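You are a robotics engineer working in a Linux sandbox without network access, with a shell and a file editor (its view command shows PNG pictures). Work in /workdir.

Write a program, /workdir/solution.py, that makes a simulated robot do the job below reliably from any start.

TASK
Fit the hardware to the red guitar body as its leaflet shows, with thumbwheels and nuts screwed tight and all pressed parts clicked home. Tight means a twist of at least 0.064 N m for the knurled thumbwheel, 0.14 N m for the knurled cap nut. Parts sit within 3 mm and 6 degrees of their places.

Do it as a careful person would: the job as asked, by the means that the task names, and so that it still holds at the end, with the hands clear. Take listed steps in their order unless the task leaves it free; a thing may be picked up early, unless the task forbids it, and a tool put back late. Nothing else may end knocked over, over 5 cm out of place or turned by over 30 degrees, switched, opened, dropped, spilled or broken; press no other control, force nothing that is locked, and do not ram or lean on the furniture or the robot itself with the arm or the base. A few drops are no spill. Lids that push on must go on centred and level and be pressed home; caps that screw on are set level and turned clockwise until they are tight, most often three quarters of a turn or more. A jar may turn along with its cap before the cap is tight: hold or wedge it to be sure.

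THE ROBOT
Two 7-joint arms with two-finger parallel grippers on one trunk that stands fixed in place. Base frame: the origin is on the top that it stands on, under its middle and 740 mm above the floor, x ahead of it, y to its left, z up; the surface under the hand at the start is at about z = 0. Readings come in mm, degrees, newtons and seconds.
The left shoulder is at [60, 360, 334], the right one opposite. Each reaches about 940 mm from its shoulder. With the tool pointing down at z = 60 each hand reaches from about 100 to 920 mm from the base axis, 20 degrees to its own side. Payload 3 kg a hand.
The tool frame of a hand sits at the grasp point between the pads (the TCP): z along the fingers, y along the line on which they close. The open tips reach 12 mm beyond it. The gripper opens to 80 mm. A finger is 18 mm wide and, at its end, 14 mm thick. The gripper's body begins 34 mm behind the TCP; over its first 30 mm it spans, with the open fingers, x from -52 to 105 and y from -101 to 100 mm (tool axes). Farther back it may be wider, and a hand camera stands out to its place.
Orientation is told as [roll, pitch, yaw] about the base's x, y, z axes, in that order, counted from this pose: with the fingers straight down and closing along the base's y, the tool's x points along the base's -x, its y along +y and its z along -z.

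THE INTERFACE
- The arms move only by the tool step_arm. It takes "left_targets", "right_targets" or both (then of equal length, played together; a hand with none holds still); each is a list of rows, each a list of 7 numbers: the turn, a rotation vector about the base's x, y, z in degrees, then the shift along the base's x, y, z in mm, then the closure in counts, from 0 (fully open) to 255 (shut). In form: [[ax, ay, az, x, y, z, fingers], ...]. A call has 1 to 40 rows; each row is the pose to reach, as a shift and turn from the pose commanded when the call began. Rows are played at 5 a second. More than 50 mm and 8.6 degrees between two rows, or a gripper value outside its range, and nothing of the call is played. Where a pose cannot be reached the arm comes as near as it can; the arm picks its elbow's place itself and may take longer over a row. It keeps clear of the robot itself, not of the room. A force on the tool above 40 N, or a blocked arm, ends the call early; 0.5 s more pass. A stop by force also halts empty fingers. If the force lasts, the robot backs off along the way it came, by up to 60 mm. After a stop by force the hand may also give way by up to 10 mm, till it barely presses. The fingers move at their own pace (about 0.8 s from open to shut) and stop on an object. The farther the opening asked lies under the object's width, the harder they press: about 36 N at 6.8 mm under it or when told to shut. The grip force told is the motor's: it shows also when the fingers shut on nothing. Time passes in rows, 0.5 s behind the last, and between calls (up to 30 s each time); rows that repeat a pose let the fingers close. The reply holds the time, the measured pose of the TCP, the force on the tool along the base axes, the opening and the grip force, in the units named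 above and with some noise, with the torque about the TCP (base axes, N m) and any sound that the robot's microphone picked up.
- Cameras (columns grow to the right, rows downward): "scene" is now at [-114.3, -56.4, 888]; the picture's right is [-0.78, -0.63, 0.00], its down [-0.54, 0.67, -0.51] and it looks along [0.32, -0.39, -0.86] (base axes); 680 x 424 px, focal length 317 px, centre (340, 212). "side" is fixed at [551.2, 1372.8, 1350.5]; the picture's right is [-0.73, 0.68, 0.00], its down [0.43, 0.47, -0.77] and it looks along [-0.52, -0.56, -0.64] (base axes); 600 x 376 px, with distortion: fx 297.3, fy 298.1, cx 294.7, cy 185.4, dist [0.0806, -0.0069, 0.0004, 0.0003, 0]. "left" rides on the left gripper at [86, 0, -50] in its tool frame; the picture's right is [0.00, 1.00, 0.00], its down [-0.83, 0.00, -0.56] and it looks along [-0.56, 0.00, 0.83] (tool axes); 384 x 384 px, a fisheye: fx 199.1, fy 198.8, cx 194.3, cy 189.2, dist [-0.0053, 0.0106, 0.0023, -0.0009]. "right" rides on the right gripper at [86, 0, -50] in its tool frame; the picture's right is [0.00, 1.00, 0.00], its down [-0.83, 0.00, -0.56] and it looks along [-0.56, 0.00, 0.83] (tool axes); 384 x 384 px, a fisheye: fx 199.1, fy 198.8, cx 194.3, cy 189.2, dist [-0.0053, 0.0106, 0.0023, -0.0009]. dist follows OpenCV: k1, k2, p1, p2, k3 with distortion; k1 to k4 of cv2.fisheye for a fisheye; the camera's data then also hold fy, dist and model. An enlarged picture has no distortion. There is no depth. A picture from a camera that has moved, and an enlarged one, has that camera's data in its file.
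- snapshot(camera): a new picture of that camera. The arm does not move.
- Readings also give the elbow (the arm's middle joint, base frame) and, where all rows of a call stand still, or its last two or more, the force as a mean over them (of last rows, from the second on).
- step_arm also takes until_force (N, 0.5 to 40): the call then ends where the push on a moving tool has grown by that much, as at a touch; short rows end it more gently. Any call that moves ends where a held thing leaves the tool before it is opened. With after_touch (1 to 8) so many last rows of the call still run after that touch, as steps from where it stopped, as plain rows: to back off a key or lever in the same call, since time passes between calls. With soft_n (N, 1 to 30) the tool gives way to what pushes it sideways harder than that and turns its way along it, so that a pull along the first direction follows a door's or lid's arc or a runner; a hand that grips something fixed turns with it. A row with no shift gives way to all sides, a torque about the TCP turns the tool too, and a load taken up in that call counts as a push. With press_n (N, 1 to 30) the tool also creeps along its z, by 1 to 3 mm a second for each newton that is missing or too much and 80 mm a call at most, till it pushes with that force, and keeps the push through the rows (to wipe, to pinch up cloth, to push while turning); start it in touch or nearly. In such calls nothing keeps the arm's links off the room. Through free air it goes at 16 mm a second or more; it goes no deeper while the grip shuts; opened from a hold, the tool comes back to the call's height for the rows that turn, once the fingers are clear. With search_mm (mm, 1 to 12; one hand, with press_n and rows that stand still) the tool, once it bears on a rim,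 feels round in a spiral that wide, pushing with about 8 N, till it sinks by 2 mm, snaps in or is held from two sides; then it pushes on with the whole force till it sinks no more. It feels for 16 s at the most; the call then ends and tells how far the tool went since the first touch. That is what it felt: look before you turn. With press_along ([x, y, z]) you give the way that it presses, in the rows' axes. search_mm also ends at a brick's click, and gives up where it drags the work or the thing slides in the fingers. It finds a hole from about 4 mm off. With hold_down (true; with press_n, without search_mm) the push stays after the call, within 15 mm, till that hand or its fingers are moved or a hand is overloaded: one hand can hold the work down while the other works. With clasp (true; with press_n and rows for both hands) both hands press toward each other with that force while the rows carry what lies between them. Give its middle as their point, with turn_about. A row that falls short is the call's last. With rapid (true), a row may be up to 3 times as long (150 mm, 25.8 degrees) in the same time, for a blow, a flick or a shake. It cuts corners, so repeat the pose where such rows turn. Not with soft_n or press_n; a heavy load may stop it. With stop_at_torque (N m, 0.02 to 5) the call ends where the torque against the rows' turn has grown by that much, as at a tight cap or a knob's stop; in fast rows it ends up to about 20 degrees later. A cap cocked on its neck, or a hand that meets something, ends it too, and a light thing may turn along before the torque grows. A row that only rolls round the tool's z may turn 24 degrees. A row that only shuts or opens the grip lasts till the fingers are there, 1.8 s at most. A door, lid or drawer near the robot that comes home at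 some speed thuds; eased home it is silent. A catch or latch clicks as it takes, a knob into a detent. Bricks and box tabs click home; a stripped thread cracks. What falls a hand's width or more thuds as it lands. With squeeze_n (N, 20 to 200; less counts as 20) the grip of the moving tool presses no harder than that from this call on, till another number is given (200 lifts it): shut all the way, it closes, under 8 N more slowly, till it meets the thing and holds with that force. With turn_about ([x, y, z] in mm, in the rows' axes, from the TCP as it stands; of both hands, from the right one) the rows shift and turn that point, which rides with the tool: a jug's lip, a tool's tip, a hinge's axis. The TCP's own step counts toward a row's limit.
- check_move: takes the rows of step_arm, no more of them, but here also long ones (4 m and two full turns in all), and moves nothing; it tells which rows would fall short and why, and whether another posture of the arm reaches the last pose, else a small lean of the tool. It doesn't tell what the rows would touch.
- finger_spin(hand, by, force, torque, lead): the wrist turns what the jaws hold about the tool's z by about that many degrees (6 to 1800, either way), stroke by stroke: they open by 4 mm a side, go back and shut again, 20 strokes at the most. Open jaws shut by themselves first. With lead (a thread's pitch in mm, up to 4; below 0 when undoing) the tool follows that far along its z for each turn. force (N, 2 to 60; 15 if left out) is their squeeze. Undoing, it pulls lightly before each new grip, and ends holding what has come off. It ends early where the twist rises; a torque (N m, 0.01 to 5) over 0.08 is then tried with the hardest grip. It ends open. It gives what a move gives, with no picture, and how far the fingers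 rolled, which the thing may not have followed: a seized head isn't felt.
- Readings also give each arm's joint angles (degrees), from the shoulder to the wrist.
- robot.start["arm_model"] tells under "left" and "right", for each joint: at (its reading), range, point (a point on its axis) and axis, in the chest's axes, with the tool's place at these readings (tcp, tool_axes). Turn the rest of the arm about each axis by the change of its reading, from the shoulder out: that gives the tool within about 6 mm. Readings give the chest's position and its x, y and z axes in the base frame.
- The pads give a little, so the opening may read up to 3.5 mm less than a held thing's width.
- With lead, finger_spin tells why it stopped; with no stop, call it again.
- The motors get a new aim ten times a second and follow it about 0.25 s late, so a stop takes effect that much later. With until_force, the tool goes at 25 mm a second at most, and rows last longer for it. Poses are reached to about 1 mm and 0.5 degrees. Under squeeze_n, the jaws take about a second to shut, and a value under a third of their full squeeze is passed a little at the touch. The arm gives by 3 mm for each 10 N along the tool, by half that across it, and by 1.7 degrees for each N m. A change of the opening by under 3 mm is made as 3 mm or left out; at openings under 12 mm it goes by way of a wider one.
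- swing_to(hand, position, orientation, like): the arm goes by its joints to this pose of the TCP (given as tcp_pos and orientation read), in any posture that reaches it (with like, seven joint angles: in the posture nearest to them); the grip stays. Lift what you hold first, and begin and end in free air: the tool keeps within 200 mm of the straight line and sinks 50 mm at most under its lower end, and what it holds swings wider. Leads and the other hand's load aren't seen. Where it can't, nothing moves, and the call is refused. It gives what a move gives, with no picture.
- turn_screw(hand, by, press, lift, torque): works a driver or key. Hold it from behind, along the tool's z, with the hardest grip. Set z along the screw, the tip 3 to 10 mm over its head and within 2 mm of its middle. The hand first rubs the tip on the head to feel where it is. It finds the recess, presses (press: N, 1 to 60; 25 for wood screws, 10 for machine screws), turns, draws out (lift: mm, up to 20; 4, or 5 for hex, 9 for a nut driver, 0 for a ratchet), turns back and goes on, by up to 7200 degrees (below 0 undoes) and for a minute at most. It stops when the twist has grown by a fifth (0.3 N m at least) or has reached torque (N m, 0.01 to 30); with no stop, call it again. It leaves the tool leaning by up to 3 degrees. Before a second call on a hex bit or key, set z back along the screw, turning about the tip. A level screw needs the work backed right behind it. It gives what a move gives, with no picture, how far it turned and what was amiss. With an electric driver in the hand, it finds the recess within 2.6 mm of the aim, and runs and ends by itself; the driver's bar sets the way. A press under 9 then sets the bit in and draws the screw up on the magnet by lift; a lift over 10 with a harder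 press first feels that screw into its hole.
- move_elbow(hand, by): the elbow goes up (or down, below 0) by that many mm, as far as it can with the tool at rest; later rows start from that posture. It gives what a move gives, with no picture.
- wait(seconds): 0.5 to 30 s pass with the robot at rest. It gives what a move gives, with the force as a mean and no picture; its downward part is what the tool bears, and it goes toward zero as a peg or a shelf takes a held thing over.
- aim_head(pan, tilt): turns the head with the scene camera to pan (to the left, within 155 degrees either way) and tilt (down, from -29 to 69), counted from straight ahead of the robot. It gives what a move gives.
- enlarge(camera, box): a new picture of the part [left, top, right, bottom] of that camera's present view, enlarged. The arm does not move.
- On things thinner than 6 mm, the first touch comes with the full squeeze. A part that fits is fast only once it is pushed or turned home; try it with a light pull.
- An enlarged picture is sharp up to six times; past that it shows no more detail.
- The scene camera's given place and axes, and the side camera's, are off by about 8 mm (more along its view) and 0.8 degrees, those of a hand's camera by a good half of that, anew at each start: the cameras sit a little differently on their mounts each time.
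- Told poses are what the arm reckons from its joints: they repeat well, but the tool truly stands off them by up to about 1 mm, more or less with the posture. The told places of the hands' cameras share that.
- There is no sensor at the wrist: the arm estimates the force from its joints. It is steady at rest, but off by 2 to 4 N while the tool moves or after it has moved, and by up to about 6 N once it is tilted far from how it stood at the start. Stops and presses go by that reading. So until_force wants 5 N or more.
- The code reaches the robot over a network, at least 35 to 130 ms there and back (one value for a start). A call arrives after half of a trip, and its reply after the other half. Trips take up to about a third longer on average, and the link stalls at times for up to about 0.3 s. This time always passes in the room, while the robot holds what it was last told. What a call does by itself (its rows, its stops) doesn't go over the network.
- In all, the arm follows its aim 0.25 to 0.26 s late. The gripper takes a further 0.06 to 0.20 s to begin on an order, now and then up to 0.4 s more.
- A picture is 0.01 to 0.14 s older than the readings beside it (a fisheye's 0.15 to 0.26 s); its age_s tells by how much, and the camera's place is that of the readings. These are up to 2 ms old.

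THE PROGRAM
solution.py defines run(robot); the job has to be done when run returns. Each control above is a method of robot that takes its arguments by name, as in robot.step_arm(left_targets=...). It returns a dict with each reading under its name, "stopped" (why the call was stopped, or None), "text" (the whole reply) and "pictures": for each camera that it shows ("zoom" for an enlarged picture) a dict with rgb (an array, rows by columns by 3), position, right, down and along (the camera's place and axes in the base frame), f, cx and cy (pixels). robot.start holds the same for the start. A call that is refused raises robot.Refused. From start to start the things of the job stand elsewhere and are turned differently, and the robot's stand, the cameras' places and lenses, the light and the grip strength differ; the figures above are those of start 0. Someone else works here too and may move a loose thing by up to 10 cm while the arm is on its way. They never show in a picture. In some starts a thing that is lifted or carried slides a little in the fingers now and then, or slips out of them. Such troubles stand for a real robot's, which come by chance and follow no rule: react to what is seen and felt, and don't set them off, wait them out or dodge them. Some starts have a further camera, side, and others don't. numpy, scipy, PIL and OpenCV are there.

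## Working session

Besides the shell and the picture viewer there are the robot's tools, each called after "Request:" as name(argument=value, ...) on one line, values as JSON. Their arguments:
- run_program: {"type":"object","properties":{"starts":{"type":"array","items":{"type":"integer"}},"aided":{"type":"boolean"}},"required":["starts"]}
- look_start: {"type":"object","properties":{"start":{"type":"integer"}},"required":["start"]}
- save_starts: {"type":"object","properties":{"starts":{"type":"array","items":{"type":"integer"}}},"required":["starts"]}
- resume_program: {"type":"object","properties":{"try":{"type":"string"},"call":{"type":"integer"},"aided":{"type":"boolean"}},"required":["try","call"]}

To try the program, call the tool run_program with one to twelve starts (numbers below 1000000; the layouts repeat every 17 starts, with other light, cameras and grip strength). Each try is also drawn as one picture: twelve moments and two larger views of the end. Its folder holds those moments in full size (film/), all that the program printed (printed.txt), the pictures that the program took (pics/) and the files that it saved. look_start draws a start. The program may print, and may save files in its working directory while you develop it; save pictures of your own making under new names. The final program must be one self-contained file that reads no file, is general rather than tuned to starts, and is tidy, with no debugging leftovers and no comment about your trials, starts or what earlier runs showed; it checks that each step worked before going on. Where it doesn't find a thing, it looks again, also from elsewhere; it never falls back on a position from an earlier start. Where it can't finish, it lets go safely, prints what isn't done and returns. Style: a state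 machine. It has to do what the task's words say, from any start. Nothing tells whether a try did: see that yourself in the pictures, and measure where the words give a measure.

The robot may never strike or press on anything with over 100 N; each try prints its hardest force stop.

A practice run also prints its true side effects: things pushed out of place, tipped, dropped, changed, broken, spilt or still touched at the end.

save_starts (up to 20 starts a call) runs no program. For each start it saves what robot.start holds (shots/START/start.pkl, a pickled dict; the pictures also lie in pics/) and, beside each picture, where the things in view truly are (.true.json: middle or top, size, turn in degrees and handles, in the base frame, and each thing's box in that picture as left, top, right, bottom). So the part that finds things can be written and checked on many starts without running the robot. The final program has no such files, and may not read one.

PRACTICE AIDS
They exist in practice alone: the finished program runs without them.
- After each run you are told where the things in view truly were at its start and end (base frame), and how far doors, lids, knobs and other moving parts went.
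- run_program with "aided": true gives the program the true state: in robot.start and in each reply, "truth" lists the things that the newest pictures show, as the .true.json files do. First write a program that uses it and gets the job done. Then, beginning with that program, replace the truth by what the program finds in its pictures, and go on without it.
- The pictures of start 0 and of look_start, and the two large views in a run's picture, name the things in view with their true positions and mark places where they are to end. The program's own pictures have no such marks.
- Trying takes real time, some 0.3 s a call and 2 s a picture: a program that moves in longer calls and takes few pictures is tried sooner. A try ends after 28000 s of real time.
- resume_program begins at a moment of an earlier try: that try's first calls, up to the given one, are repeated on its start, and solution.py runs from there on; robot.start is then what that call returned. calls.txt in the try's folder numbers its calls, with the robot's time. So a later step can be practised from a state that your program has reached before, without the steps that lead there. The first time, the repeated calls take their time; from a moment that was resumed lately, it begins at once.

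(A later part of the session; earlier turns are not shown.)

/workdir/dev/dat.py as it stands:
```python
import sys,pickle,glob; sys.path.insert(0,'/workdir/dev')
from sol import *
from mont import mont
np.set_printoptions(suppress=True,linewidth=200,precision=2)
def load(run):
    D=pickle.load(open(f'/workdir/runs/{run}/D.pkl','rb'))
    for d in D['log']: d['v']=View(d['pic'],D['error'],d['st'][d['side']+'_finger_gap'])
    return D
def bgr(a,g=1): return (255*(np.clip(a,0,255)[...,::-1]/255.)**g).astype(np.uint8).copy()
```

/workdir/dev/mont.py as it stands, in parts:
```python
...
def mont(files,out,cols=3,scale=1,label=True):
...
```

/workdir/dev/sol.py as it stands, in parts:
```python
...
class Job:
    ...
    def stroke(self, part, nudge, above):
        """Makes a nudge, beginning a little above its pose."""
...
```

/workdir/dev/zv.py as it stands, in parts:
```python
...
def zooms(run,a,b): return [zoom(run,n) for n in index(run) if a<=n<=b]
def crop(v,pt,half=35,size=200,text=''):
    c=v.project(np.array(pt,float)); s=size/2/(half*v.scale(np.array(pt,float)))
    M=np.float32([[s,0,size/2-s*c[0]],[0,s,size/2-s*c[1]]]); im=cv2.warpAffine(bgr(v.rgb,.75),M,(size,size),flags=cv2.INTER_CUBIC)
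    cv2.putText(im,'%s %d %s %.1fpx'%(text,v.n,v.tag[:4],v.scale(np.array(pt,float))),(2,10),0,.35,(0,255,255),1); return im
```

```bash
cd /workdir && cat > dev/dl.sh <<'EOF'
#!/bin/bash
# log of drop tests
python3 - "$@" <<'P'
import sys,re
for d in sys.argv[1:]:
    print('\n=====',d,end='')
    for l in open('/workdir/runs/%s/log.txt'%d):
        l=re.sub(r' +',' ',l.rstrip().replace('. ',' ').replace('.]',']')).replace('[ ','[')
        m=re.match(r' \[(\d+) (\d+)s cpu\d+\] (\w+) ?(.*)',l)
        if m:
            n,t,s,x=m.groups()
            if s=='LOCATE': print(' L@%s %s'%(n,re.sub(r' q\[.*','',x).replace(' at ','').replace(' right','').replace(' relay','').split()[-0 if 0 else 0][:0]+re.sub(r' q\[.*','',x).replace(' at ','').replace(' right','').replace(' relay','').replace('pickup','pu').replace('control ','').replace('toggle ','').replace('output ','')),end='')
            elif s=='STROKE': print(' stroke@%s%s'%(n,x),end='')
            elif s in('SEEK','SURVEY','NUDGE','PRESS','FINISH','INSPECT','RAKE'): print(' %s@%s'%(s[:4],n),end='')
            elif s=='SET_DOWN': print(' SD@%s'%n,end='')
        elif l.startswith('Traceback'): print('\n  CRASH'); break
        elif l.startswith(' #') or l.startswith(' stock') or 'lies tipped' in l or 'SET_DOWN' in l and 'slipped' in l and last=='DROP': pass
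        elif l.startswith('INSPECTED'):
            m=re.match(r'INSPECTED .*?(\[.*?\]) yaw(\S+) lie(\S+) -> (\w+) \|(.*)',l); p=[float(v) for v in m[1][1:-1].split()]
            ts=re.findall(r'\[(-?\d+), (-?\d+), (-?\d+)\] y(\S+) t(\d+)',m[5]); ts.sort(key=lambda t:(int(t[0])-p[0])**2+(int(t[1])-p[1])**2)
            print('\n      => %s y%s lie%s %s| %s '%(m[1],m[2],m[3],'' if m[4]=='CHOOSE' else m[4],'[%s %s %s] y%s t%s'%ts[0] if ts else '?'),end='')
        elif l.startswith('TEST'): print('\n'+l,end='')
        else: print(' <<%s>>'%re.sub(r'; the commanded.*|stopped (in row \d+ )?\(\w+ hand\): | guitar=False| tilt\d+$','',l)[:110],end='')
        last=l[:4]
P
EOF
dev/dl.sh 038_start308 038_start309 038_start311 038_start313 038_start314 038_start316
```

```text
===== 038_start308 SURV@30
TEST knob L@114 knob[556 -463 0] c15 tilt0 <<DROP knob at [390 -115 124] guitar=True>> SEEK@140 INSP@152
      => [521 -280 10] y56 lie90 | [505 -306 9] y44.0 t0  L@169 tailpiece[303 -390 0] c162 tilt2 SD@192 L@205 tailpiece[409 -487 0] c120 wield tilt52 RAKE@222 SD@228 SEEK@244 INSP@255
      => [403 -411 16] y0 lie180 SEEK| [505 -306 9] y44.0 t0  SEEK@269 INSP@279
      => [269 -312 52] y153 lie90 | [222 -303 9] y152.0 t0  L@294 knob[269 -312 43] c242 tilt36 <<PICK (knob): the fingers shut to 0.0 mm>> SEEK@310 INSP@320
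      => [134 -450 32] y62 lie90 SEEK| [222 -303 9] y152.0 t0  SEEK@333 INSP@350
      => [320 -583 16] y-180 lie90 | [565 -516 9] y-4.0 t0  L@365 knob[320 -583 6] c197 tilt33 <<PICK (knob): the fingers shut to 0.0 mm>> SEEK@383 INSP@396
      => [397 -423 23] y-0 lie180 SEEK| [505 -306 9] y44.0 t0  SEEK@410 INSP@420
      => [537 -247 31] y82 lie90 | [505 -306 9] y44.0 t0  L@438 tailpiece[429 -487 0] c70 wield tilt52 RAKE@459 stroke@467[505 -306][-14 -42] c185 tilt7 SD@480 L@495 knob[484 -342 0] c35 tilt7 SD@512
TEST skipped output jack
TEST tailpiece L@525 tailpiece[429 -486 0] c46 tilt0 <<DROP tailpiece at [176 108 153]>> SEEK@553 INSP@563
      => [105 128 6] y49 lie0 | [106 128 7] y-41.0 t180 
TEST battery L@581 battery[132 49 0] c82 tilt0 <<DROP battery at [307 36 139]>> SEEK@608 INSP@615
      => [301 74 13] y152 lie90 | [300 75 13] y152.0 t90  L@629 battery[301 74 0] c64 tilt21 SD@651 INSP@661
      => [271 92 8] y-30 lie0 | [271 93 9] y-30.0 t0 
TEST pickup ring L@678 pu ring[389 128 14] c32 tilt0 <<DROP pickup ring at [325 66 150]>> SEEK@700 INSP@716
      => [308 53 19] y-177 lie45 | [308 54 19] y-87.0 t45  L@730 tailpiece[105 128 0] c134 tilt14 SD@750 L@762 tailpiece[349 293 0] c112 wield tilt52 RAKE@784
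  CRASH

===== 038_start309 SURV@30
TEST switch cap L@114 switch cap[471 -774 22] c37 tilt0 <<DROP switch cap at [233 -687 122]>> SEEK@137 INSP@153
      => [302 -685 5] y109 lie90 | [302 -684 5] y110.0 t90  L@166 switch cap[302 -685 0] c413 tilt0 SD@188 <<SET_DOWN (switch cap): the swing was stopped: the arm was blocked (hand on something outside)>> SD@190 INSP@199
      => [106 -724 5] y-104 lie90 | [106 -725 5] y-104.0 t90  L@213 switch cap[106 -724 0] c223 tilt0 SD@233 INSP@243
      => [126 -740 5] y-64 lie90 | [127 -740 5] y-64.0 t90  L@259 switch cap[126 -740 0] c283 tilt0 SD@277 INSP@287
      => [122 -737 5] y-98 lie90 | [123 -737 5] y-98.0 t90  L@304 switch cap[122 -737 0] c224 tilt0 SD@325 INSP@335
      => [124 -737 5] y-90 lie90 | [125 -737 5] y-90.0 t90  L@349 switch cap[124 -737 0] c357 tilt0 SD@371 INSP@382
      => [152 -734 5] y86 lie90 | [152 -734 5] y82.0 t88  L@396 switch cap[152 -734 0] c244 tilt0 SD@413 INSP@424
      => [124 -741 5] y-90 lie90 | [125 -741 5] y90.0 t90  L@441 switch cap[124 -741 0] c234 tilt0 SD@462 INSP@472
      => [123 -738 5] y-85 lie90 | [123 -738 5] y95.0 t90  L@486 switch cap[123 -738 0] c404 tilt25 SD@508 INSP@518
      => [135 -737 9] y165 lie0 | [136 -737 9] y160.0 t0 
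TEST control panel L@537 panel[320 -760 0] c34 tilt0 <<DROP control panel at [370 -379 137] guitar=True>> SEEK@559 INSP@567
      => [379 -407 65] y8 lie0 | [379 -406 65] y-172.0 t0  L@581 panel[379 -407 50] c99 tilt0 SD@602
TEST cap nut L@615 cap nut[572 1 0] c35 tilt0 <<DROP cap nut at [348 -592 122]>> SEEK@644 INSP@655
      => [311 -594 10] y-31 lie161 | ?  L@669 cap nut[311 -594 0] c91 tilt25 SD@690 INSP@702
      => [608 -19 9] y-179 lie90 | ?  L@717 cap nut[608 -19 0] c215 tilt4 SD@734 INSP@746
      => [605 -34 8] y121 lie180 | ?  L@761 cap nut[605 -34 0] c55 tilt28 SD@783 INSP@794
      => [612 -13 9] y90 lie90 | ?  L@809 cap nut[612 -13 0] c126 tilt4 SD@827 <<SET_DOWN (cap nut): the swing was stopped: the held thing left the tool>> SEEK@831 INSP@838
      => [643 108 9] y89 lie90 SEEK| ?  SEEK@857 INSP@868
      => [522 -28 9] y95 lie90 | ?  L@882 cap nut[522 -28 0] c91 tilt16 SD@904 INSP@915
      => [609 -36 7] y-109 lie0 | ? 
TEST toggle switch L@938 switch[531 -632 0] c28 tilt0 <<DROP toggle switch at [400 -662 136]>> SEEK@968 INSP@980
      => [422 -655 14] y-147 lie125 | [422 -654 12] y172.0 t127  L@993 switch[422 -655 0] c161 tilt5 SD@1011 INSP@1021
      => [350 -738 14] y-27 lie60 | [350 -738 15] y10.0 t61  L@1035 switch[350 -738 0] c39 tilt0 SD@1054 INSP@1064
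      => [268 -637 18] y161 lie0 | [268 -637 19] y177.0 t0 
===== 038_start311 <<FIND_GUITAR: the right camera does not make out the guitar's cavities>> SURV@58
TEST black pickup L@142 black pu[403 199 0] c53 tilt0 <<DROP black pickup at [427 27 147]>> SEEK@166 INSP@176
      => [392 -50 21] y-96 lie161 | [392 -50 22] y-6.0 t161  L@191 black pu[392 -50 6] c108 tilt12 SD@212 INSP@222
      => [616 83 19] y90 lie90 | [616 83 19] y0.0 t90  L@238 black pu[616 83 0] c73 tilt4 SD@256 INSP@266
      => [610 83 10] y89 lie0 | [609 83 10] y-1.0 t0 
TEST pickguard L@286 pickguard[438 -7 14] c31 tilt0 <<DROP pickguard at [372 -469 156] guitar=True>> SEEK@308 INSP@315
      => [268 -592 2] y94 lie180 | [269 -591 2] y-85.0 t180  L@328 pickguard[268 -592 0] c142 tilt0 SD@348 INSP@359
      => [228 137 14] y154 lie22 | [212 142 2] y151.0 t180  L@377 gold pu[153 92 0] c92 tilt0 SD@398 L@411 pu ring[346 67 14] c38 tilt0 SD@432
TEST thumbwheel L@449 thumbwheel[522 -536 0] c21 tilt0 <<DROP thumbwheel at [429 -232 124] guitar=True>> SEEK@477 INSP@485
      => [374 -71 17] y95 lie90 | ?  L@499 tailpiece[186 -603 0] c136 wield tilt38 <<LOCATE (tailpiece): it is not where it was>> SEEK@510 INSP@517
      => [245 -619 6] y-170 lie0 | [245 -618 7] y100.0 t0  L@531 tailpiece[245 -619 0] c71 tilt0 SD@553 L@562 tailpiece[270 -617 0] c180 wield tilt52 RAKE@587
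  CRASH

===== 038_start313 SURV@30
TEST output jack L@113 jack[366 -644 0] c28 tilt0 <<DROP output jack at [371 -420 137] guitar=True>> SEEK@137 INSP@154
      => [394 -304 51] y-129 lie59 | [395 -304 50] y89.0 t59  L@172 tailpiece[126 -620 0] c145 tilt0 SD@197 L@206 tailpiece[150 -677 0] c91 wield tilt52 RAKE@228 SD@235 SEEK@249 INSP@259
      => [394 -304 51] y-129 lie59 | [395 -304 50] y89.0 t59  L@272 tailpiece[130 -677 0] c65 wield tilt52 RAKE@293 SD@298 SEEK@312 INSP@329
      => [394 -304 52] y-129 lie59 | [395 -304 50] y89.0 t59  L@342 tailpiece[170 -677 0] c71 wield tilt52 RAKE@361 SD@366 SEEK@380 INSP@397
      => [394 -304 51] y-129 lie59 | [395 -304 50] y89.0 t59  L@410 tailpiece[130 -697 0] c79 wield tilt52 RAKE@429 SD@434 SEEK@448 INSP@465
      => [394 -304 52] y-129 lie59 | [395 -304 50] y89.0 t59  L@478 tailpiece[130 -697 0] c215 wield tilt38 <<LOCATE (tailpiece): it is not where it was>> SEEK@489 INSP@496
      => [80 -630 6] y75 lie0 | [81 -630 7] y165.0 t0  L@509 tailpiece[80 -630 0] c99 tilt14 SD@525 L@534 tailpiece[130 -697 0] c342 wield tilt52 RAKE@553 SD@558 SEEK@572 INSP@589
      => [394 -304 51] y-129 lie59 | [395 -304 50] y89.0 t59  L@602 tailpiece[170 -677 0] c170 wield tilt38 RAKE@625 SD@631 SEEK@645 INSP@655
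      => [394 -304 51] y-129 lie59 | [395 -304 50] y89.0 t59  L@668 tailpiece[150 -677 0] c170 wield tilt38 RAKE@690 SD@696 SEEK@709 INSP@726
      => [394 -304 51] y-129 lie59 | [395 -304 50] y89.0 t59  L@739 tailpiece[210 -657 0] c92 wield tilt52 RAKE@762 SD@768 SEEK@785 INSP@802
      => [394 -304 51] y-129 lie59 | [395 -304 50] y89.0 t59 
===== 038_start314 SURV@31
TEST control panel L@118 panel[203 -631 0] c130 tilt0 <<DROP control panel at [473 -156 141] guitar=True>> SEEK@147 INSP@154
      => [466 -120 66] y165 lie65 | [467 -120 66] y-15.0 t67  L@173 tailpiece[194 -227 0] left c249 tilt4 SD@219 L@228 tailpiece[250 -38 0] c73 wield tilt52 RAKE@254 SD@259 SEEK@273 INSP@283
      => [466 -120 66] y165 lie65 | [467 -120 66] y-15.0 t67  L@297 tailpiece[250 -618 0] c49 wield tilt52 RAKE@319 SD@324 SEEK@338 INSP@348
      => [466 -120 66] y165 lie65 | [467 -120 66] y-15.0 t67  L@362 tailpiece[250 -618 0] c185 wield tilt38 RAKE@384 SD@388 SEEK@401 INSP@411
      => [466 -120 66] y165 lie65 | [467 -120 66] y-15.0 t67  L@425 tailpiece[270 -618 0] c68 wield tilt48 RAKE@444 SD@449 SEEK@464 INSP@474
      => [466 -120 66] y165 lie65 | [467 -120 66] y-15.0 t67  L@488 tailpiece[250 -638 0] c58 wield tilt52 RAKE@505 SD@510 SEEK@524 INSP@534
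      => [466 -121 66] y165 lie65 | [467 -120 66] y-15.0 t67  L@548 tailpiece[250 -618 0] c187 wield tilt52 RAKE@571 SD@579 SEEK@594 INSP@604
      => [466 -120 66] y165 lie65 | [467 -120 66] y-15.0 t67  L@618 tailpiece[250 -618 0] c310 wield tilt52 RAKE@637 SD@642 SEEK@656 INSP@666
      => [466 -120 66] y165 lie65 | [467 -120 66] y-15.0 t67  L@680 tailpiece[250 -638 0] c149 wield tilt52 RAKE@704 SD@710 SEEK@724 INSP@734
      => [466 -120 66] y165 lie65 | [467 -120 66] y-15.0 t67  L@748 tailpiece[250 -638 0] c194 wield tilt38 RAKE@771 SD@775 SEEK@788 INSP@798
      => [466 -120 66] y165 lie65 | [467 -120 66] y-15.0 t67 
===== 038_start316 SURV@32
TEST pickguard L@118 pickguard[458 60 14] c32 tilt0 <<DROP pickguard at [500 -590 152]>> SEEK@142 INSP@152
      => [555 -622 13] y-15 lie17 | [556 -622 17] y165.0 t22  L@168 pickguard[555 -622 0] c189 tilt21 SD@191 INSP@202
      => [614 -639 2] y-29 lie0 | [615 -638 2] y150.0 t0 
TEST skipped thumbwheel
TEST skipped gold pickup
TEST knob L@224 knob[190 -607 0] c73 tilt15 <<LOCATE (knob): it is not where it was>> SEEK@234 INSP@241
      => [266 -595 9] y74 lie0 | [266 -595 9] y50.0 t0  L@255 knob[266 -595 0] c77 tilt0 <<DROP knob at [430 -373 124] guitar=True>> SEEK@280 INSP@296
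      => [518 -290 9] y-0 lie180 SEEK| [515 -288 10] y-20.0 t87  SEEK@311 INSP@328
      => [536 -348 47] y-89 lie90 | [515 -288 10] y-20.0 t87  L@346 tailpiece[210 -245 0] left c262 tilt6 SD@397 L@407 tailpiece[231 103 0] c132 wield tilt52 RAKE@434 SD@440 SEEK@463 INSP@474
      => [410 -485 17] y178 lie90 SEEK| [514 -461 9] y-99.0 t0  SEEK@487 INSP@497
      => [535 -407 32] y85 lie90 SEEK| [514 -461 9] y-99.0 t0  SEEK@511 INSP@522
      => [536 -403 52] y90 lie90 | [514 -461 9] y-99.0 t0  L@536 tailpiece[231 103 0] c85 wield tilt52 RAKE@560 SD@567 SEEK@587 INSP@604
      => [536 -400 51] y89 lie90 | [514 -461 9] y-99.0 t0  L@618 tailpiece[231 103 0] c209 wield tilt38 <<PICK (tailpiece): the hand does not get up: the held thing left the tool>> SURV@644 L@756 thumbwheel[494 -705 0] c96 tilt15 SD@773 L@792 thumbwheel[122 -551 0] c222 tilt21 SD@814 L@834 tailpiece[227 99 0] c98 wield tilt48 RAKE@859 stroke@871[189 -397][27 -32] c444 tilt49 stroke@890[212 -427][6 -37] c339 tilt34 stroke@904[216 -453][17 -36] c296 tilt46 <<RAKE (tailpiece): the hand did not get down to it>> SD@914 INSP@927
      => [230 104 6] y120 lie0 | [230 104 7] y30.0 t0 
```

```bash
cd /workdir && dev/dl.sh 038_start317 038_start319 038_start320 038_start310 038_start312 038_start322 | cut -c1-700 | head -100
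```

```text
===== 038_start317 SURV@32
TEST skipped tailpiece
TEST battery L@114 battery[217 -5 0] c63 tilt4 <<DROP battery at [478 -289 130]>> SEEK@135 INSP@142
      => [470 -299 8] y-31 lie0 | [470 -299 9] y-31.0 t0 
TEST pickup ring L@161 pu ring[331 157 14] c45 tilt0 <<DROP pickup ring at [265 -129 144] guitar=True>> SEEK@189 INSP@197
      => [116 -118 4] y147 lie0 | [116 -118 4] y57.0 t180 
TEST switch cap L@215 switch cap[483 -467 22] c22 tilt0 <<DROP switch cap at [202 -137 142]>> SEEK@238 INSP@249
      => [214 -148 5] y176 lie90 | [214 -148 5] y-4.0 t90  L@268 tailpiece[99 -187 0] left c219 tilt9 SD@320 L@330 tailpiece[170 84 0] c87 wield tilt52 RAKE@357 SD@363 SEEK@380 INSP@391
      => [213 -148 5] y177 lie90 | [214 -148 5] y-4.0 t90  L@406 tailpiece[170 104 0] c99 wield tilt52 RAKE@429 SD@435 SEEK@451 INSP@462
      => [214 -148 5] y176 lie90 | [214 -148 5] y-4.0 t90  L@477 tailpiece[170 104 0] c207 wield tilt38 RAKE@494 SD@499 SEEK@514 INSP@525
      => [214 -148 5] y177 lie90 | [214 -148 5] y-4.0 t90  L@540 tailpiece[170 84 0] c213 wield tilt38 RAKE@562 SD@567 SEEK@582 INSP@593
      => [213 -148 5] y177 lie90 | [214 -148 5] y-4.0 t90  L@608 tailpiece[170 84 0] c349 wield tilt52 RAKE@631 SD@637 SEEK@654 INSP@665
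      => [213 -148 5] y176 lie90 | [214 -148 5] y-4.0 t90  L@684 tailpiece[171 105 0] c80 tilt0 SD@706 L@715 tailpiece[170 104 0] c344 wield tilt52 RAKE@737 SD@742 SEEK@760 INSP@771
      => [213 -147 10] y175 lie27 | [214 -148 5] y-4.0 t90  L@790 tailpiece[171 105 0] c82 tilt0 SD@812 L@826 tailpiece[169 103 0] c105 tilt20 SD@843 L@861 bridge[187 -94 0] c145 tilt0 SD@884 L@896 bridge[650 -436 0] c177 wield tilt38 <<LOCATE (bridge): it is not where it was>> SEEK@909 INSP@918
      => [572 -490 7] y179 lie0 | [572 -489 8] y-91.0 t0 
===== 038_start319 SURV@31
TEST cap nut L@115 cap nut[373 -53 0] c29 tilt0 <<DROP cap nut at [274 -387 148] guitar=True>> SEEK@141 INSP@152
      => [212 -451 15] y-0 lie180 SEEK| [433 -289 8] y-135.0 t0  SEEK@166 INSP@176
      => [66 -263 39] y124 lie102 | [433 -289 8] y-135.0 t0  L@191 tailpiece[197 -780 0] c75 wield tilt52 <<PICK (tailpiece): the hand does not get up: the held thing left the tool>> SEEK@217 INSP@224
      => [204 -785 6] y-14 lie0 | [204 -785 7] y-104.0 t0  L@237 tailpiece[204 -785 0] c40 tilt0 SD@258 L@268 tailpiece[170 -737 0] c83 wield tilt52 RAKE@290 SD@296 SEEK@313 INSP@325
      => [230 -384 9] y41 lie90 SEEK| [433 -289 8] y-135.0 t0  SEEK@339 INSP@349
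      => [135 -562 31] y56 lie90 SEEK| [433 -289 8] y-135.0 t0  SEEK@363 INSP@380
      => [155 -736 22] y-0 lie180 SEEK| [433 -289 8] y-135.0 t0  SEEK@394 INSP@404
      => [198 -766 23] y-30 lie90 SEEK| [433 -289 8] y-135.0 t0  SEEK@417 INSP@427
      => [214 -776 23] y-30 lie90 SEEK| [433 -289 8] y-135.0 t0  SEEK@440 INSP@456
      => [174 -752 23] y-30 lie90 SEEK| [433 -289 8] y-135.0 t0  SEEK@470 SURV@486 L@570 tailpiece[190 -758 0] c60 wield tilt52 RAKE@587 stroke@594[211 -454][8 -61] c226 tilt37 stroke@612[217 -507][-30 -64] c195 tilt31 SD@628 L@641 thumbwheel[184 -566 0] c163 tilt4 SD@664 L@681 bridge[142 -544 0] c199 tilt34 SD@703 L@718 tailpiece[170 -737 0] c143 wield tilt44 RAKE@739 stroke@746[433 -289][-3 42] c172 tilt9 SD@762 L@778 cap nut[437 -251 0] c47 tilt0 SD@794 L@809 knob[614 -730 0] c100 tilt14 SD@831
===== 038_start320 SURV@31
TEST thumbwheel L@113 thumbwheel[212 -572 0] c149 tilt0 <<DROP thumbwheel at [435 -265 123] guitar=True>> SEEK@143 INSP@150
      => [421 -309 54] y65 lie0 | ?  L@164 thumbwheel[421 -309 50] c30 tilt0 SD@185
TEST skipped gold pickup
TEST knob L@199 knob[214 -678 0] c36 tilt0 <<DROP knob at [434 -418 125] guitar=True>> SEEK@226 INSP@233
      => [540 -231 10] y90 lie90 | [522 -382 9] y37.0 t0  L@248 bridge[157 -463 0] c250 wield tilt38 RAKE@272 SD@282 SEEK@297 INSP@313
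      => [448 -390 63] y-148 lie90 | [450 -390 59] y-56.0 t90  L@328 knob[448 -390 53] c148 tilt13 SD@350 INSP@360
      => [635 -38 11] y-6 lie77 | [636 -37 9] y-2.0 t90  L@376 knob[635 -38 0] c99 tilt4 SD@392 INSP@403
      => [626 -16 9] y-130 lie0 | [626 -16 9] y72.0 t0 
TEST output jack L@426 jack[469 -644 0] c28 tilt0 <<DROP output jack at [480 -173 148]>> SEEK@453 INSP@461
      => [508 -192 13] y-98 lie59 | [509 -192 12] y-84.0 t59  L@474 bridge[210 -657 0] c56 wield tilt52 RAKE@493
  CRASH

===== 038_start310 SURV@26 L@105 pickguard[447 -115 14] c29 square tilt0 PRES@145 <<Step 5: the pickguard is fitted (+0.3 mm, 1.05).>>
TEST battery L@170 battery[311 6 0] c37 tilt0 <<DROP battery at [281 -145 140]>> SEEK@197 INSP@205
      => [237 -227 10] y-119 lie4 | [237 -225 9] y61.0 t180  L@219 battery[237 -227 0] c129 tilt24 <<LOCATE (battery): it is not where it was>> SEEK@229 INSP@236
      => [227 -150 8] y62 lie180 | [227 -149 9] y61.0 t180  L@249 battery[227 -150 0] c63 tilt24 SD@268 INSP@280
      => [580 -766 13] y91 lie90 | [580 -765 13] y90.0 t90  L@296 battery[580 -766 0] c201 tilt5 SD@319 INSP@331
      => [576 -765 8] y91 lie0 | [577 -766 9] y91.0 t0 
TEST pickup ring L@354 pu ring[365 -183 14] c23 tilt0 <<DROP pickup ring at [291 -532 143] guitar=True>> SEEK@381 INSP@388
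      => [256 -536 54] y26 lie0 | [256 -536 54] y-64.0 t0  L@401 pu ring[256 -536 50] c138 tilt0 SD@425
TEST switch cap L@445 switch cap[424 -753 22] c35 tilt0 <<DROP switch cap at [245 -761 122]>> SEEK@472 INSP@480
      => [238 -795 10] y146 lie25 | [237 -797 5] y-27.0 t90  L@496 tailpiece[216 -759 0] c137 wield tilt44 RAKE@519
  CRASH

===== 038_start312 SURV@31 L@116 bridge[238 -522 0] c168 wield tilt38 RAKE@133 stroke@141[404 -103][-13 27] c254 tilt14 SD@152 SEEK@165 INSP@172
      => [400 -99 7] y-67 lie0 | ?  L@186 cap nut[400 -99 0] c605 drag[-0 37 0] tilt5 NUDG@194 INSP@201
      => [400 -62 7] y-67 lie0 SEEK| ?  SEEK@214 INSP@222
      => [400 -99 7] y-62 lie0 | ?  L@236 bridge[270 3 0] c54 wield tilt52 RAKE@258 stroke@264[400 -99][5 16] c581 tilt18 stroke@282[400 -99][-4 24] c447 tilt18 SD@293 L@308 cap nut[398 -92 0] c228 tilt0 SD@328 L@341 bridge[250 -17 0] c49 wield tilt52 RAKE@357 stroke@365[502 -262][11 14] c580 tilt26 stroke@381[502 -262][11 17] c769 tilt40 stroke@401[502 -262][10 16] c748 tilt23 stroke@414[502 -262][6 8] c845 tilt17 SD@430 L@446 bridge[270 -17 0] c45 wield tilt52 <<PICK (bridge): the hand does not get up: the held thing left the tool>> SEEK@471 INSP@478
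      => [281 -12 7] y-149 lie0 | [281 -11 8] y-59.0 t0  L@492 bridge[281 -12 0] c38 tilt0 SD@509 L@518 cap nut[502 -262 0] c951 drag[4 5 0] tilt10 NUDG@526 INSP@533
      => [504 -260 7] y-162 lie0 | ?  L@547 cap nut[504 -260 0] left c1088 drag[12 20 0] tilt16 NUDG@583 INSP@595
      => [515 -242 7] y141 lie0 | ?  L@615 cap nut[515 -242 0] c380 tilt11 SD@634
TEST toggle switch L@649 switch[315 -592 0] c34 tilt0 <<DROP toggle switch at [343 -387 138] guitar=True>> SEEK@673 SURV@690 L@803 tailpiece[670 -635 0] c150 tilt14 SD@824 L@841 black pu[107 -115 0] c158 tilt27 SD@862
===== 038_start322 SURV@31 L@116 knob[401 -684 0] c596 drag[16 -51 -0] tilt5 NUDG@124 INSP@136
      => [404 -692 9] y-29 lie0 | [404 -693 9] y-50.0 t0  L@150 knob[404 -692 0] c291 tilt13 SD@172
TEST gold pickup L@186 gold pu[125 -90 0] c152 tilt25 <<LOCATE (gold pickup): it is not where it was>> SEEK@197 INSP@204
      => [139 -24 12] y-168 lie4 | [140 -22 10] y-78.0 t0  L@217 gold pu[139 -24 0] c109 tilt6 <<DROP gold pickup at [259 -512 144] guitar=True>> SEEK@247 INSP@254
  CRASH
```

```bash
cd /workdir && for r in 322 320 310; do echo == $r; grep -A40 Traceback runs/038_start$r/log.txt | grep -v "~~\|\^\^" | tail -8 | cut -c1-200 | head -7; done; tail -5 runs/038_start322/tap.txt | cut -c1-200; sed -n 256,275p runs/038_start322/tap.txt | cut -c1-200
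```

```text
== 322
    stopped = self.move(T, pace=20)
  File "/workdir/dev/sol.py", line 1386, in move
    stopped = self.play(rows[:40], **options)
  File "/workdir/dev/sol.py", line 1380, in play
    return self.call("step_arm", **{f"{self.side}_targets": rows}, **options)
  File "/workdir/dev/sol.py", line 1312, in call
    self.reply = getattr(self.robot, name)(**arguments)
== 320
    if (sum(other.kind.upright is part.kind.upright for other in parts) < wanted[part.kind.upright]
KeyError: Kind(name='output jack', colour=(0.1, 0.38, 0.56), shape=Shape(blocks=[Block(x=0, y=0, length=13, width=13, corner=6.5, foot=0, top=14), Block(x=0, y=0, length=30, width=30, corner=15.0, foo
       [ 0.,  1.,  0.,  0.],
       [-0.,  0.,  1.,  0.],
       [ 0.,  0.,  0.,  1.]]), pivot=False), Grip(width=30, length=0, foot=14, top=16, tips=None, near=0.0, frame=array([[ 1.,  0.,  0.,  0.],
       [ 0.,  1.,  0.,  0.],
       [-0.,  0.,  1.,  0.],
== 310
  File "/workdir/dev/sol.py", line 2368, in find_again
    for sighting in sift(sightings, {part.kind: 1}, [other for other in self.room.parts if other is not part]):
  File "/workdir/dev/sol.py", line 1134, in sift
    if (sum(other.kind.upright is part.kind.upright for other in parts) < wanted[part.kind.upright]
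KeyError: Kind(name='switch cap', colour=(-0.1, 0.63, 0.84), shape=Shape(blocks=[Block(x=0, y=0, length=10.7, width=10.7, corner=5.35, foot=0, top=12.5)], marks=[Block(x=0, y=0, length=5, width=5, cor
       [ 0.,  1.,  0.,  0.],
       [-0.,  0.,  1.,  0.],
   REFUSED swing_to like=[-2.8, 8.8, -97.6, 164.2, 15.8, 85.1, -20.1]: it found no way there; nothing moved
   REFUSED swing_to like=[4.2, 7.3, -105.3, 164.4, 14.7, 84.7, -18.8]: it found no way there; nothing moved
1241 1455s step_arm right=1x[0.1, 0.1, -0.0, -0.1, -0.5, -0.4, 0.0] -> [64.5, -479.2, 146.5] F[0.5, 1.4, 0.6] gap79.9 q[11, 5, -113, 164, 13, 84, -17] 
   REFUSED swing_to like=[-2.8, 8.8, -97.6, 164.2, 15.8, 85.1, -20.1]: it found no way there; nothing moved
   REFUSED swing_to like=[4.0, 6.8, -105.2, 164.3, 14.4, 84.6, -18.5]: it found no way there; nothing moved
229 354s wait seconds=0.5 -> [140.4, -22.9, 51.3] F[-1.2, 1.7, -0.2] gap44.8 q[7, 23, 56, 157, -49, 23, -83] 
230 355s step_arm right=1x[0.1, -0.0, 0.2, -0.4, 0.5, 0.3, 112.0] -> [139.9, -21.7, 51.5] F[-0.6, 1.8, -0.2] gap44.8 q[7, 23, 56, 157, -49, 24, -83] 
231 356s wait seconds=0.5 -> [139.9, -21.8, 51.5] F[-0.6, 1.7, -0.1] gap44.8 q[7, 23, 56, 157, -49, 24, -83] 
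232 357s step_arm right=1x[0.1, -0.0, -0.3, 0.1, -0.6, 0.1, 112.0] -> [140.4, -23.3, 52.4] F[-0.7, 1.2, -0.2] gap44.8 q[7, 22, 56, 158, -49, 23, -82] 
233 358s wait seconds=0.5 -> [140.3, -22.8, 52.2] F[-1.0, 1.3, -0.3] gap44.8 q[7, 22, 56, 158, -49, 23, -82] 
234 359s step_arm right=1x[-0.2, 0.4, 0.1, -0.3, 0.4, -0.6, 112.0] -> [140.2, -21.4, 51.3] F[-1.3, 2.3, -0.5] gap44.8 q[7, 23, 56, 157, -49, 23, -84] 
235 361s step_arm right=3x[-0.0, -0.4, 0.1, -0.2, -1.0, -29.7, 112.0] until_force=10 -> [139.5, -22.8, 21.8] F[-0.7, 1.2, -0.9] gap44.8 q[17, 28, 44, 154, -59, 21, -76] 
236 362s wait seconds=0.5 -> [139.5, -23.0, 21.9] F[-0.8, 1.2, -1.0] gap44.8 q[17, 28, 44, 154, -59, 21, -76] 
237 363s step_arm right=1x[0, 0, 0, 0, 0, 0, 255] -> [139.5, -23.0, 21.9] F[-0.5, 1.2, -1.0] gap37.6 q[17, 28, 44, 154, -59, 21, -76] 
238 364s wait seconds=0.5 -> [139.5, -23.0, 21.9] F[-0.8, 1.4, -1.1] gap37.6 q[17, 28, 44, 154, -59, 21, -76] 
239 enlarge camera=right box=[115, 174, 274, 333] 
240 367s step_arm right=7x[0.0, 0.0, 0.0, 0.0, 0.0, 103.9, 255.0] -> [139.5, -23.9, 125.6] F[-1.2, 0.7, -1.8] gap37.6 q[-34, 22, 101, 161, -36, 35, -92] 
241 370s swing_to like=[-50.7, -1.6, 56.0, 127.7, -7.8, 45.1, -123.9] -> [609.4, -321.2, 294.5] F[-1.2, 0.8, -2.4] gap37.6 q[-45, -1, 50, 128, -8, 45, -124] 
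242 372s swing_to like=[-42.7, -3.2, 19.5, 142.6, 6.3, 56.9, -144.4] -> [436.0, -508.8, 192.2] F[-1.7, 2.5, -0.2] gap37.6 q[-42, -3, 19, 142, 6, 57, -144] 
243 374s swing_to like=[-34.8, -4.9, -17.0, 157.5, 20.3, 68.7, -165.0] -> [258.4, -512.0, 144.0] F[-1.4, 2.2, -0.8] gap37.6 q[-35, -5, -16, 158, 20, 69, -165] 
244 375s wait seconds=0.5 -> [258.7, -512.1, 143.9] F[-1.4, 2.3, -0.8] gap37.6 q[-35, -5, -16, 158, 20, 69, -165] 
245 377s step_arm right=1x[0, 0, 0, 0, 0, 0, 0] -> [257.8, -512.7, 143.9] F[-1.1, 2.2, 0.2] gap79.9 q[-35, -5, -16, 158, 20, 69, -165] 
246 379s wait seconds=1.0 -> [257.8, -512.7, 144.0] F[-1.0, 2.2, 0.2] gap79.9 q[-35, -5, -16, 158, 20, 69, -165] 
   text: [0.0, 1.0, 0.0], [0.0, 0.0, 1.0]] / head pan, tilt: [-57.6, 61.5] / stops so far: 1, the hardest at 40 N
== RECOVER
```

```bash
cd /workdir && cat dev/zv.py; cat dev/t32.py | head -60; ls runs/038_start309/pics | head -5; ls runs/038_start309/pics | wc -l; sed -n 1,169p src/20_shape.py | sed -n 1,83p; sed -n 103,169p src/20_shape.py
```

```text
# zoom pictures of a run as Views, by call number
import sys,glob,json,re,pickle,functools
sys.path.insert(0,'/workdir/dev')
from st import *
from mont import mont
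from pfit import draw
from dat import bgr
@functools.cache
def index(run):
    fs=sorted(glob.glob('/workdir/runs/%s/pics/*_zoom.png'%run),key=lambda f:int(f.split('/')[-1].split('_')[0])); out={}; gap=80; tag=''; k=0
    for l in open('/workdir/runs/%s/tap.txt'%run):
        if l.startswith('=='): tag=l[3:].strip()
        m=re.search(r' gap([\d.]+)',l)
        if m: gap=float(m.group(1))
        if re.match(r'\d+ enlarge',l) and k<len(fs): out[int(l.split()[0])]=(fs[k],gap,tag,'left' if 'camera=left' in l else 'right'); k+=1
    return out
@functools.cache
def errors(run):
    d=pickle.load(open(sorted(glob.glob('/workdir/runs/%s/s[0-9]*.pkl'%run))[-1],'rb')); return dict(zip(('right','left'),d['errors']))
def zoom(run,n):
    f,gap,tag,side=index(run)[n]; p=json.load(open(f[:-4]+'.json')); p['rgb']=cv2.imread(f)[...,::-1].copy()
    v=View(p,errors(run)[side],gap); v.n,v.tag=n,tag; return v
def zooms(run,a,b): return [zoom(run,n) for n in index(run) if a<=n<=b]
def crop(v,pt,half=35,size=200,text=''):
    c=v.project(np.array(pt,float)); s=size/2/(half*v.scale(np.array(pt,float)))
    M=np.float32([[s,0,size/2-s*c[0]],[0,s,size/2-s*c[1]]]); im=cv2.warpAffine(bgr(v.rgb,.75),M,(size,size),flags=cv2.INTER_CUBIC)
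    cv2.putText(im,'%s %d %s %.1fpx'%(text,v.n,v.tag[:4],v.scale(np.array(pt,float))),(2,10),0,.35,(0,255,255),1); return im
# study + righting planner on the views of run 037
from t31 import *
ims=[]
for r,a,b,kind,c in cases:
    run='037_start'+r; job=load(run,a); vs=[v for v in zooms(run,a,b) if v.tag=='SEEK']; t=time.time()
    p=job.find_lost(kind,vs,c,190,(0,7,14,22,38,50,58),0.12)
    if not p: print(r,a,kind.name,'none'); continue
    close=[v for v in zooms(run,b-12,b+8) if v.tag in('SIGHT','LOCATE') and v.shows(p.pose[None,:3,3])[0]][:1]
    t=time.time(); s=study(close+vs if close and close[0].tag=='SIGHT' else vs+close,job.room,p,job.random)
    print(r,a,kind.name,'seek %d %s %.2f'%(round(lean(p.kind.lie)),p.pose[:3,3].round(),p.score),'study %d %s %.2f %.0fs'%(round(lean(s.kind.lie)),s.pose[:3,3].round(),s.score,time.time()-t),len(close),end=' ')
    for v in (close+vs)[:2]:
        v=copy.copy(v); v.rgb=draw(v,s.kind.shape,s.pose,1)[...,::-1] if v.scale(s.pose[:3,3])>2 else v.rgb; ims.append(crop(v,s.pose[:3,3]+5*UP,max(35,kind.radius+15),150,r))
    part=job.part; part.kind,part.pose=s.kind,s.pose; t=time.time()
    if part not in job.room.parts: job.room.parts.append(part)
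    A=Approach(job.arms,job.room,part,job.random); g=A.to_topple(); print('topple %.0f'%g.cost,end=' '); g=A.to_move()
    if g.tool is None: print('no grasp'); continue
    print('move %.0f %s w%d tilt %d bite %.1f'%(g.cost,g.arm.side,g.grip.width,180-lean(g.tool),bite(g.grip,inverse(g.grip.frame)@g.tool)),end=' ')
    if part.kind is not part.kind.upright:
        job.grasp=g; job.held=gripped(part,g.grip,part.pose@g.tool); print('right',righting(part.kind,g.grip,job.held),end=' '); job.turn_up()
        g.arm.load=carry(job.held,part.kind.skin(8)); grip=kind.grips[0]
        q,spot=choose_spot(g.arm,job.right.emptied(),job.room,part,job.held,min(80,g.grip.width+20),[[make_grasp(grip,turn,0,max(grip.tips,1)) for turn in (0,180)]],job.random)
        print('form %d'%lean(part.kind.lie),None if q is None else spot[:2,3].round(),end=' ')
    print('%.0fs'%(time.time()-t))
mont(ims,'pics/f2.png',8)
000_left.json
000_left.png
000_right.json
000_right.png
000_scene.json
426


# ---------------------------------------------------------------------------------- shapes

@dataclass
class Block:
    """An upright prism over a rectangle with rounded corners. With foot == top it is a flat outline."""
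    x: float
    y: float
    length: float
    width: float
    corner: float
    foot: float
    top: float

    def outline(self, spacing=2.0):
        """Points round the block and their outward normals."""
        a, b, r = self.length / 2 - self.corner, self.width / 2 - self.corner, self.corner
        points, normals = [], []
        for quarter in range(4):
            turn = pose(yaw=90 * quarter)[:2, :2]
            count = max(0, int(2 * b / spacing))
            side = np.c_[np.full(count, a + r), (2 * (np.arange(count) + 0.5) / max(count, 1) - 1) * b]
            steps = max(3, int(np.pi * r / 2 / spacing)) if r else 0
            angle = (np.arange(steps) + 0.5) * np.pi / 2 / max(steps, 1)
            arc = np.c_[np.cos(angle), np.sin(angle)]
            points.append(np.r_[side, arc * r + (a, b)] @ turn.T)
            normals.append(np.r_[np.tile((1, 0), (count, 1)), arc] @ turn.T)
            a, b = b, a
        return np.vstack(points) + (self.x, self.y), np.vstack(normals)

    def distance(self, points):
        """Distance from the outline, seen from above; below zero inside it."""
        dx = np.abs(points[..., 0] - self.x) - (self.length / 2 - self.corner)
        dy = np.abs(points[..., 1] - self.y) - (self.width / 2 - self.corner)
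        return np.hypot(np.maximum(dx, 0), np.maximum(dy, 0)) + np.minimum(np.maximum(dx, dy), 0) - self.corner

    def tangent_points(self, eye):
        """Where the block's upright sides turn away from an eye."""
        rim, _ = self.outline(0.4)
        middle = np.array([self.x, self.y]) - eye[:2]
        if self.distance(eye) < 20:
            return []
        sideways = unit(rim - eye[:2]) @ (middle[::-1] * (-1, 1))
        return rim[[sideways.argmin(), sideways.argmax()]]

    def holds(self, points):
        return (self.distance(points) < -0.2) & (points[..., 2] > self.foot) & (points[..., 2] < self.top - 0.2)


@dataclass
class Plate(Block):
    """A block with a free outline, given counterclockwise."""
    corners: tuple = ()

    def outline(self, spacing=2.0):
        points, normals = [], []
        for a, b in zip(self.corners, np.roll(self.corners, -1, 0)):
            count = max(1, round(np.linalg.norm(b - a) / spacing))
            points.append(a + (np.arange(count)[:, None] + 0.5) / count * (b - a))
            normals.append(np.tile(unit(b - a)[::-1] * (1, -1), (count, 1)))
        return np.vstack(points), np.vstack(normals)


def disc(x, y, diameter, foot, top=None):
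    return Block(x, y, diameter, diameter, diameter / 2, foot, foot if top is None else top)


def patch(x, y, length, width, z):
    return Block(x, y, length, width, 0, z, z)


def at_height(points, z):
    return np.c_[points, np.full(len(points), float(z))]


def box_skin(low, high, spacing):
    """Points on the faces of a box."""
    axes = [np.linspace(a, b, int(np.ceil((b - a) / spacing)) + 1) for a, b in zip(low, high)]
    points = np.stack(np.meshgrid(*axes), -1).reshape(-1, 3)
    return points[((points == low) | (points == high)).any(1)]


@dataclass
class Shape:
    """A rigid thing: solid blocks, and marks (holes, dots) on them. Its origin lies under its middle."""
    blocks: list
    marks: list = field(default_factory=list)

    def __post_init__(self):
        self.outlines = [(block, *block.outline(max(1.0, min(block.length, block.width, 30) / 12)))
                         for block in self.blocks + self.marks]

    @cached_property
    def corners(self):
        """Points on the upper and lower rims of all its blocks and marks."""
        return np.vstack([at_height(rim[::2], z) for block, rim, _ in self.outlines for z in {block.foot, block.top}])

    def hides(self, points, eye):
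        rays = points[:, None] + np.geomspace(0.6, 90, 30)[:, None] * unit(eye - points)[:, None]
        return np.any([block.holds(rays).any(1) for block in self.blocks] or [np.zeros(len(points))], 0)

    def edges(self, eye):
        """Points and tangents of the edges that an eye sees, all in the shape's own frame."""
        points, tangents = [], []
        for block, rim, normals in self.outlines:
            along, facing = at_height(normals[:, ::-1] * (-1, 1), 0), dot(eye[:2] - rim, normals) > 0
            for z in {block.foot, block.top}:
                in_view = facing | (z == block.top < eye[2]) | (z == block.foot > eye[2])
                points.append(at_height(rim[in_view], z))
                tangents.append(along[in_view])
            steep = eye[2] > 0.5 * np.hypot(*eye[:2])
            if block.top - block.foot > 3 and (block.corner > 3 or not steep):
                for spot in block.tangent_points(eye):
                    points.append(np.array([(*spot, z) for z in np.arange(block.foot + 1, block.top - 0.9, 1.2)]))
                    tangents.append(np.tile(UP, (len(points[-1]), 1)))
        points, tangents = np.vstack(points), np.vstack(tangents)
        hidden = self.hides(points, eye)
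        return points[~hidden], tangents[~hidden]


class TippedShape(Shape):
    """A shape that lies in the pose `lie`. Its edges are the true ones; its only block is a box round it."""

    def __init__(self, box, shape, lie):
        super().__init__([box])
        self.shape, self.lie = shape, lie

    def hides(self, points, eye):
        return self.shape.hides(carry(inverse(self.lie), points), carry(inverse(self.lie), eye))

    def edges(self, eye):
        points, tangents = self.shape.edges(carry(inverse(self.lie), eye))
        return carry(self.lie, points), tangents @ self.lie[:3, :3].T


@dataclass
class Assembly:
    """Shapes that stand on a common floor, and screens that may hide them, each with its pose."""
    members: list
    screens: list

    def edges(self, eye):
        found = [(T, *shape.edges(carry(inverse(T), eye))) for shape, T in self.members]
        points = np.vstack([carry(T, points) for T, points, _ in found])
        tangents = np.vstack([tangents @ T[:3, :3].T for T, _, tangents in found])
        shown = points[:, 2] > -0.1
        for shape, T in self.members + self.screens:
            shown[shown] = ~shape.hides(carry(inverse(T), points[shown]), carry(inverse(T), eye))
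        return points[shown], tangents[shown]
```

```bash
cd /workdir && cat > dev/t44.py <<'EOF'
from zv import *
def strip(run,a,pt,half=22,size=150,n=4):
    vs=[v for v in zooms('038_start%s'%run,a,a+22) if v.tag=='INSPECT'][:n]
    ims=[crop(v,pt,half,size,str(run)) for v in vs]
    return ims+[np.zeros((size,size,3),np.uint8)]*(n-len(ims))
if __name__=='__main__':
    ims=[]
    for run,a,pt in [(309,153,(302,-684,5)),(309,199,(106,-725,5)),(309,424,(125,-741,5)),(309,518,(136,-737,9)),(317,249,(214,-148,5)),(310,480,(237,-797,5))]: ims+=strip(run,a,pt,16)
    for run,a,pt in [(309,655,(311,-594,8)),(309,702,(608,-19,9)),(309,746,(605,-34,8)),(309,794,(612,-13,9)),(309,868,(522,-28,9)),(309,915,(609,-36,7))]: ims+=strip(run,a,pt,18)
    mont(ims,'pics/g1.png',8)
EOF
cd dev && python3 t44.py 2>&1 | tail -3; cd ..; ls dev/pics 2>/dev/null; cat dev/mont.py
```

```text
import cv2,glob,sys,numpy as np
def mont(files,out,cols=3,scale=1,label=True):
    ims=[]
    for f in files:
        im=cv2.imread(f) if isinstance(f,str) else f
        if scale!=1: im=cv2.resize(im,None,fx=scale,fy=scale,interpolation=cv2.INTER_CUBIC if scale>1 else cv2.INTER_AREA)
        if label and isinstance(f,str): cv2.putText(im,f.split('/')[-1][:-4],(3,12),0,0.4,(0,255,255),1)
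        ims.append(im)
    H=max(i.shape[0] for i in ims); W=max(i.shape[1] for i in ims)
    rows=(len(ims)+cols-1)//cols
    M=np.zeros((rows*H,cols*W,3),np.uint8)
    for k,i in enumerate(ims): M[k//cols*H:k//cols*H+i.shape[0],k%cols*W:k%cols*W+i.shape[1]]=i
    cv2.imwrite(out,M)
if __name__=='__main__':
    mont(sys.argv[4:],sys.argv[1],int(sys.argv[2]),float(sys.argv[3]))
```

```bash
cd /workdir && PYTHONDONTWRITEBYTECODE=1 python3 dev/t44.py 2>&1 | tail -3; ls -la pics/g1.png
```

```text
-rw-r--r-- 1 agent agent 1317537 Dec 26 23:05 pics/g1.png
```

View /workdir/pics/g1.png

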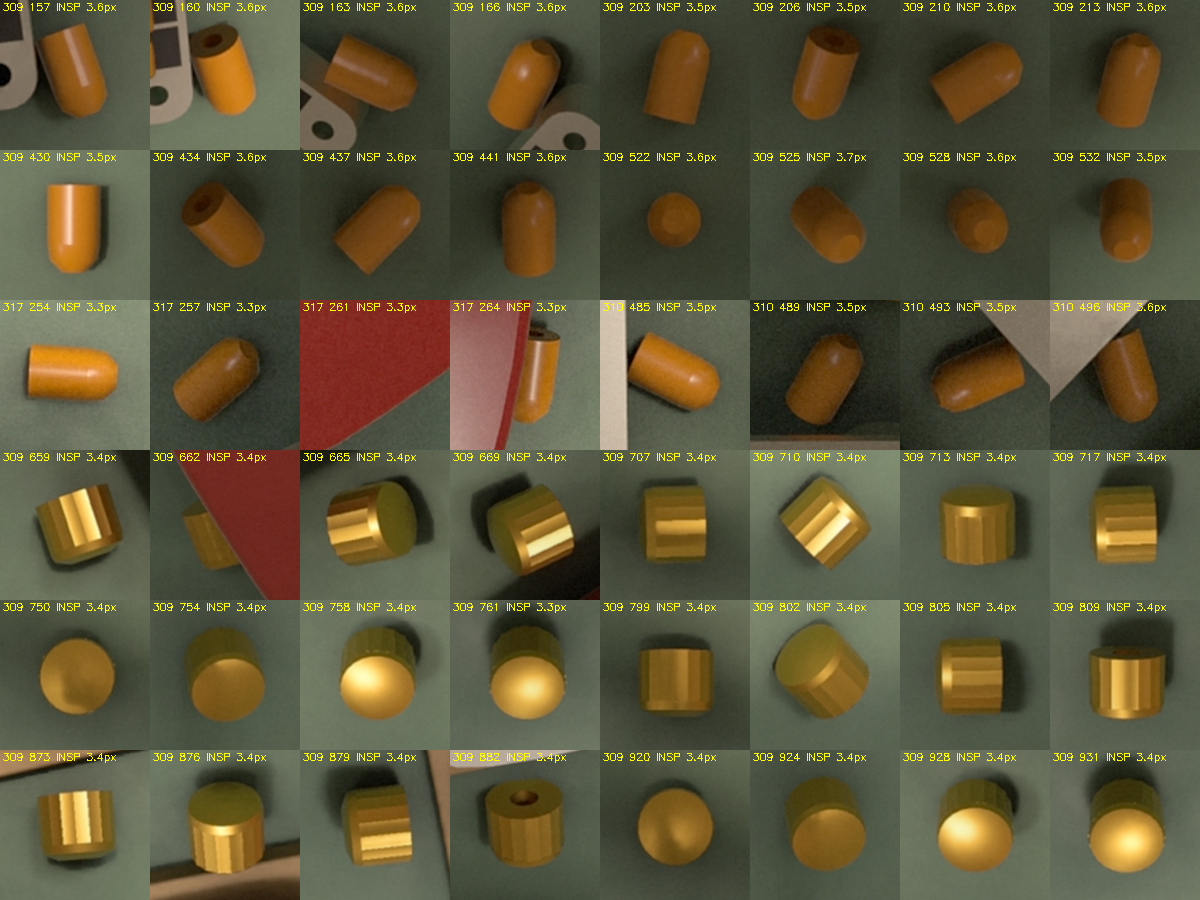

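```bash
cd /workdir && cat > dev/t45.py <<'EOF'
from t44 import *
ims=[]
for run,a,pt in [(308,152,(521,-280,10)),(308,279,(269,-312,52)),(308,350,(320,-583,16)),(308,420,(537,-247,31)),(316,296,(515,-288,10)),(316,328,(536,-348,47)),(316,522,(536,-403,52)),(320,233,(540,-231,10)),(320,313,(450,-390,59)),(320,360,(636,-37,9)),(319,152,(212,-451,15)),(319,176,(66,-263,39)),(319,325,(230,-384,9)),(311,485,(374,-71,17))]: ims+=strip(run,a,pt,26)
mont(ims,'pics/g1.png',8)
EOF
python3 dev/t45.py 2>&1 | tail -3
```

```text
(no output)
```

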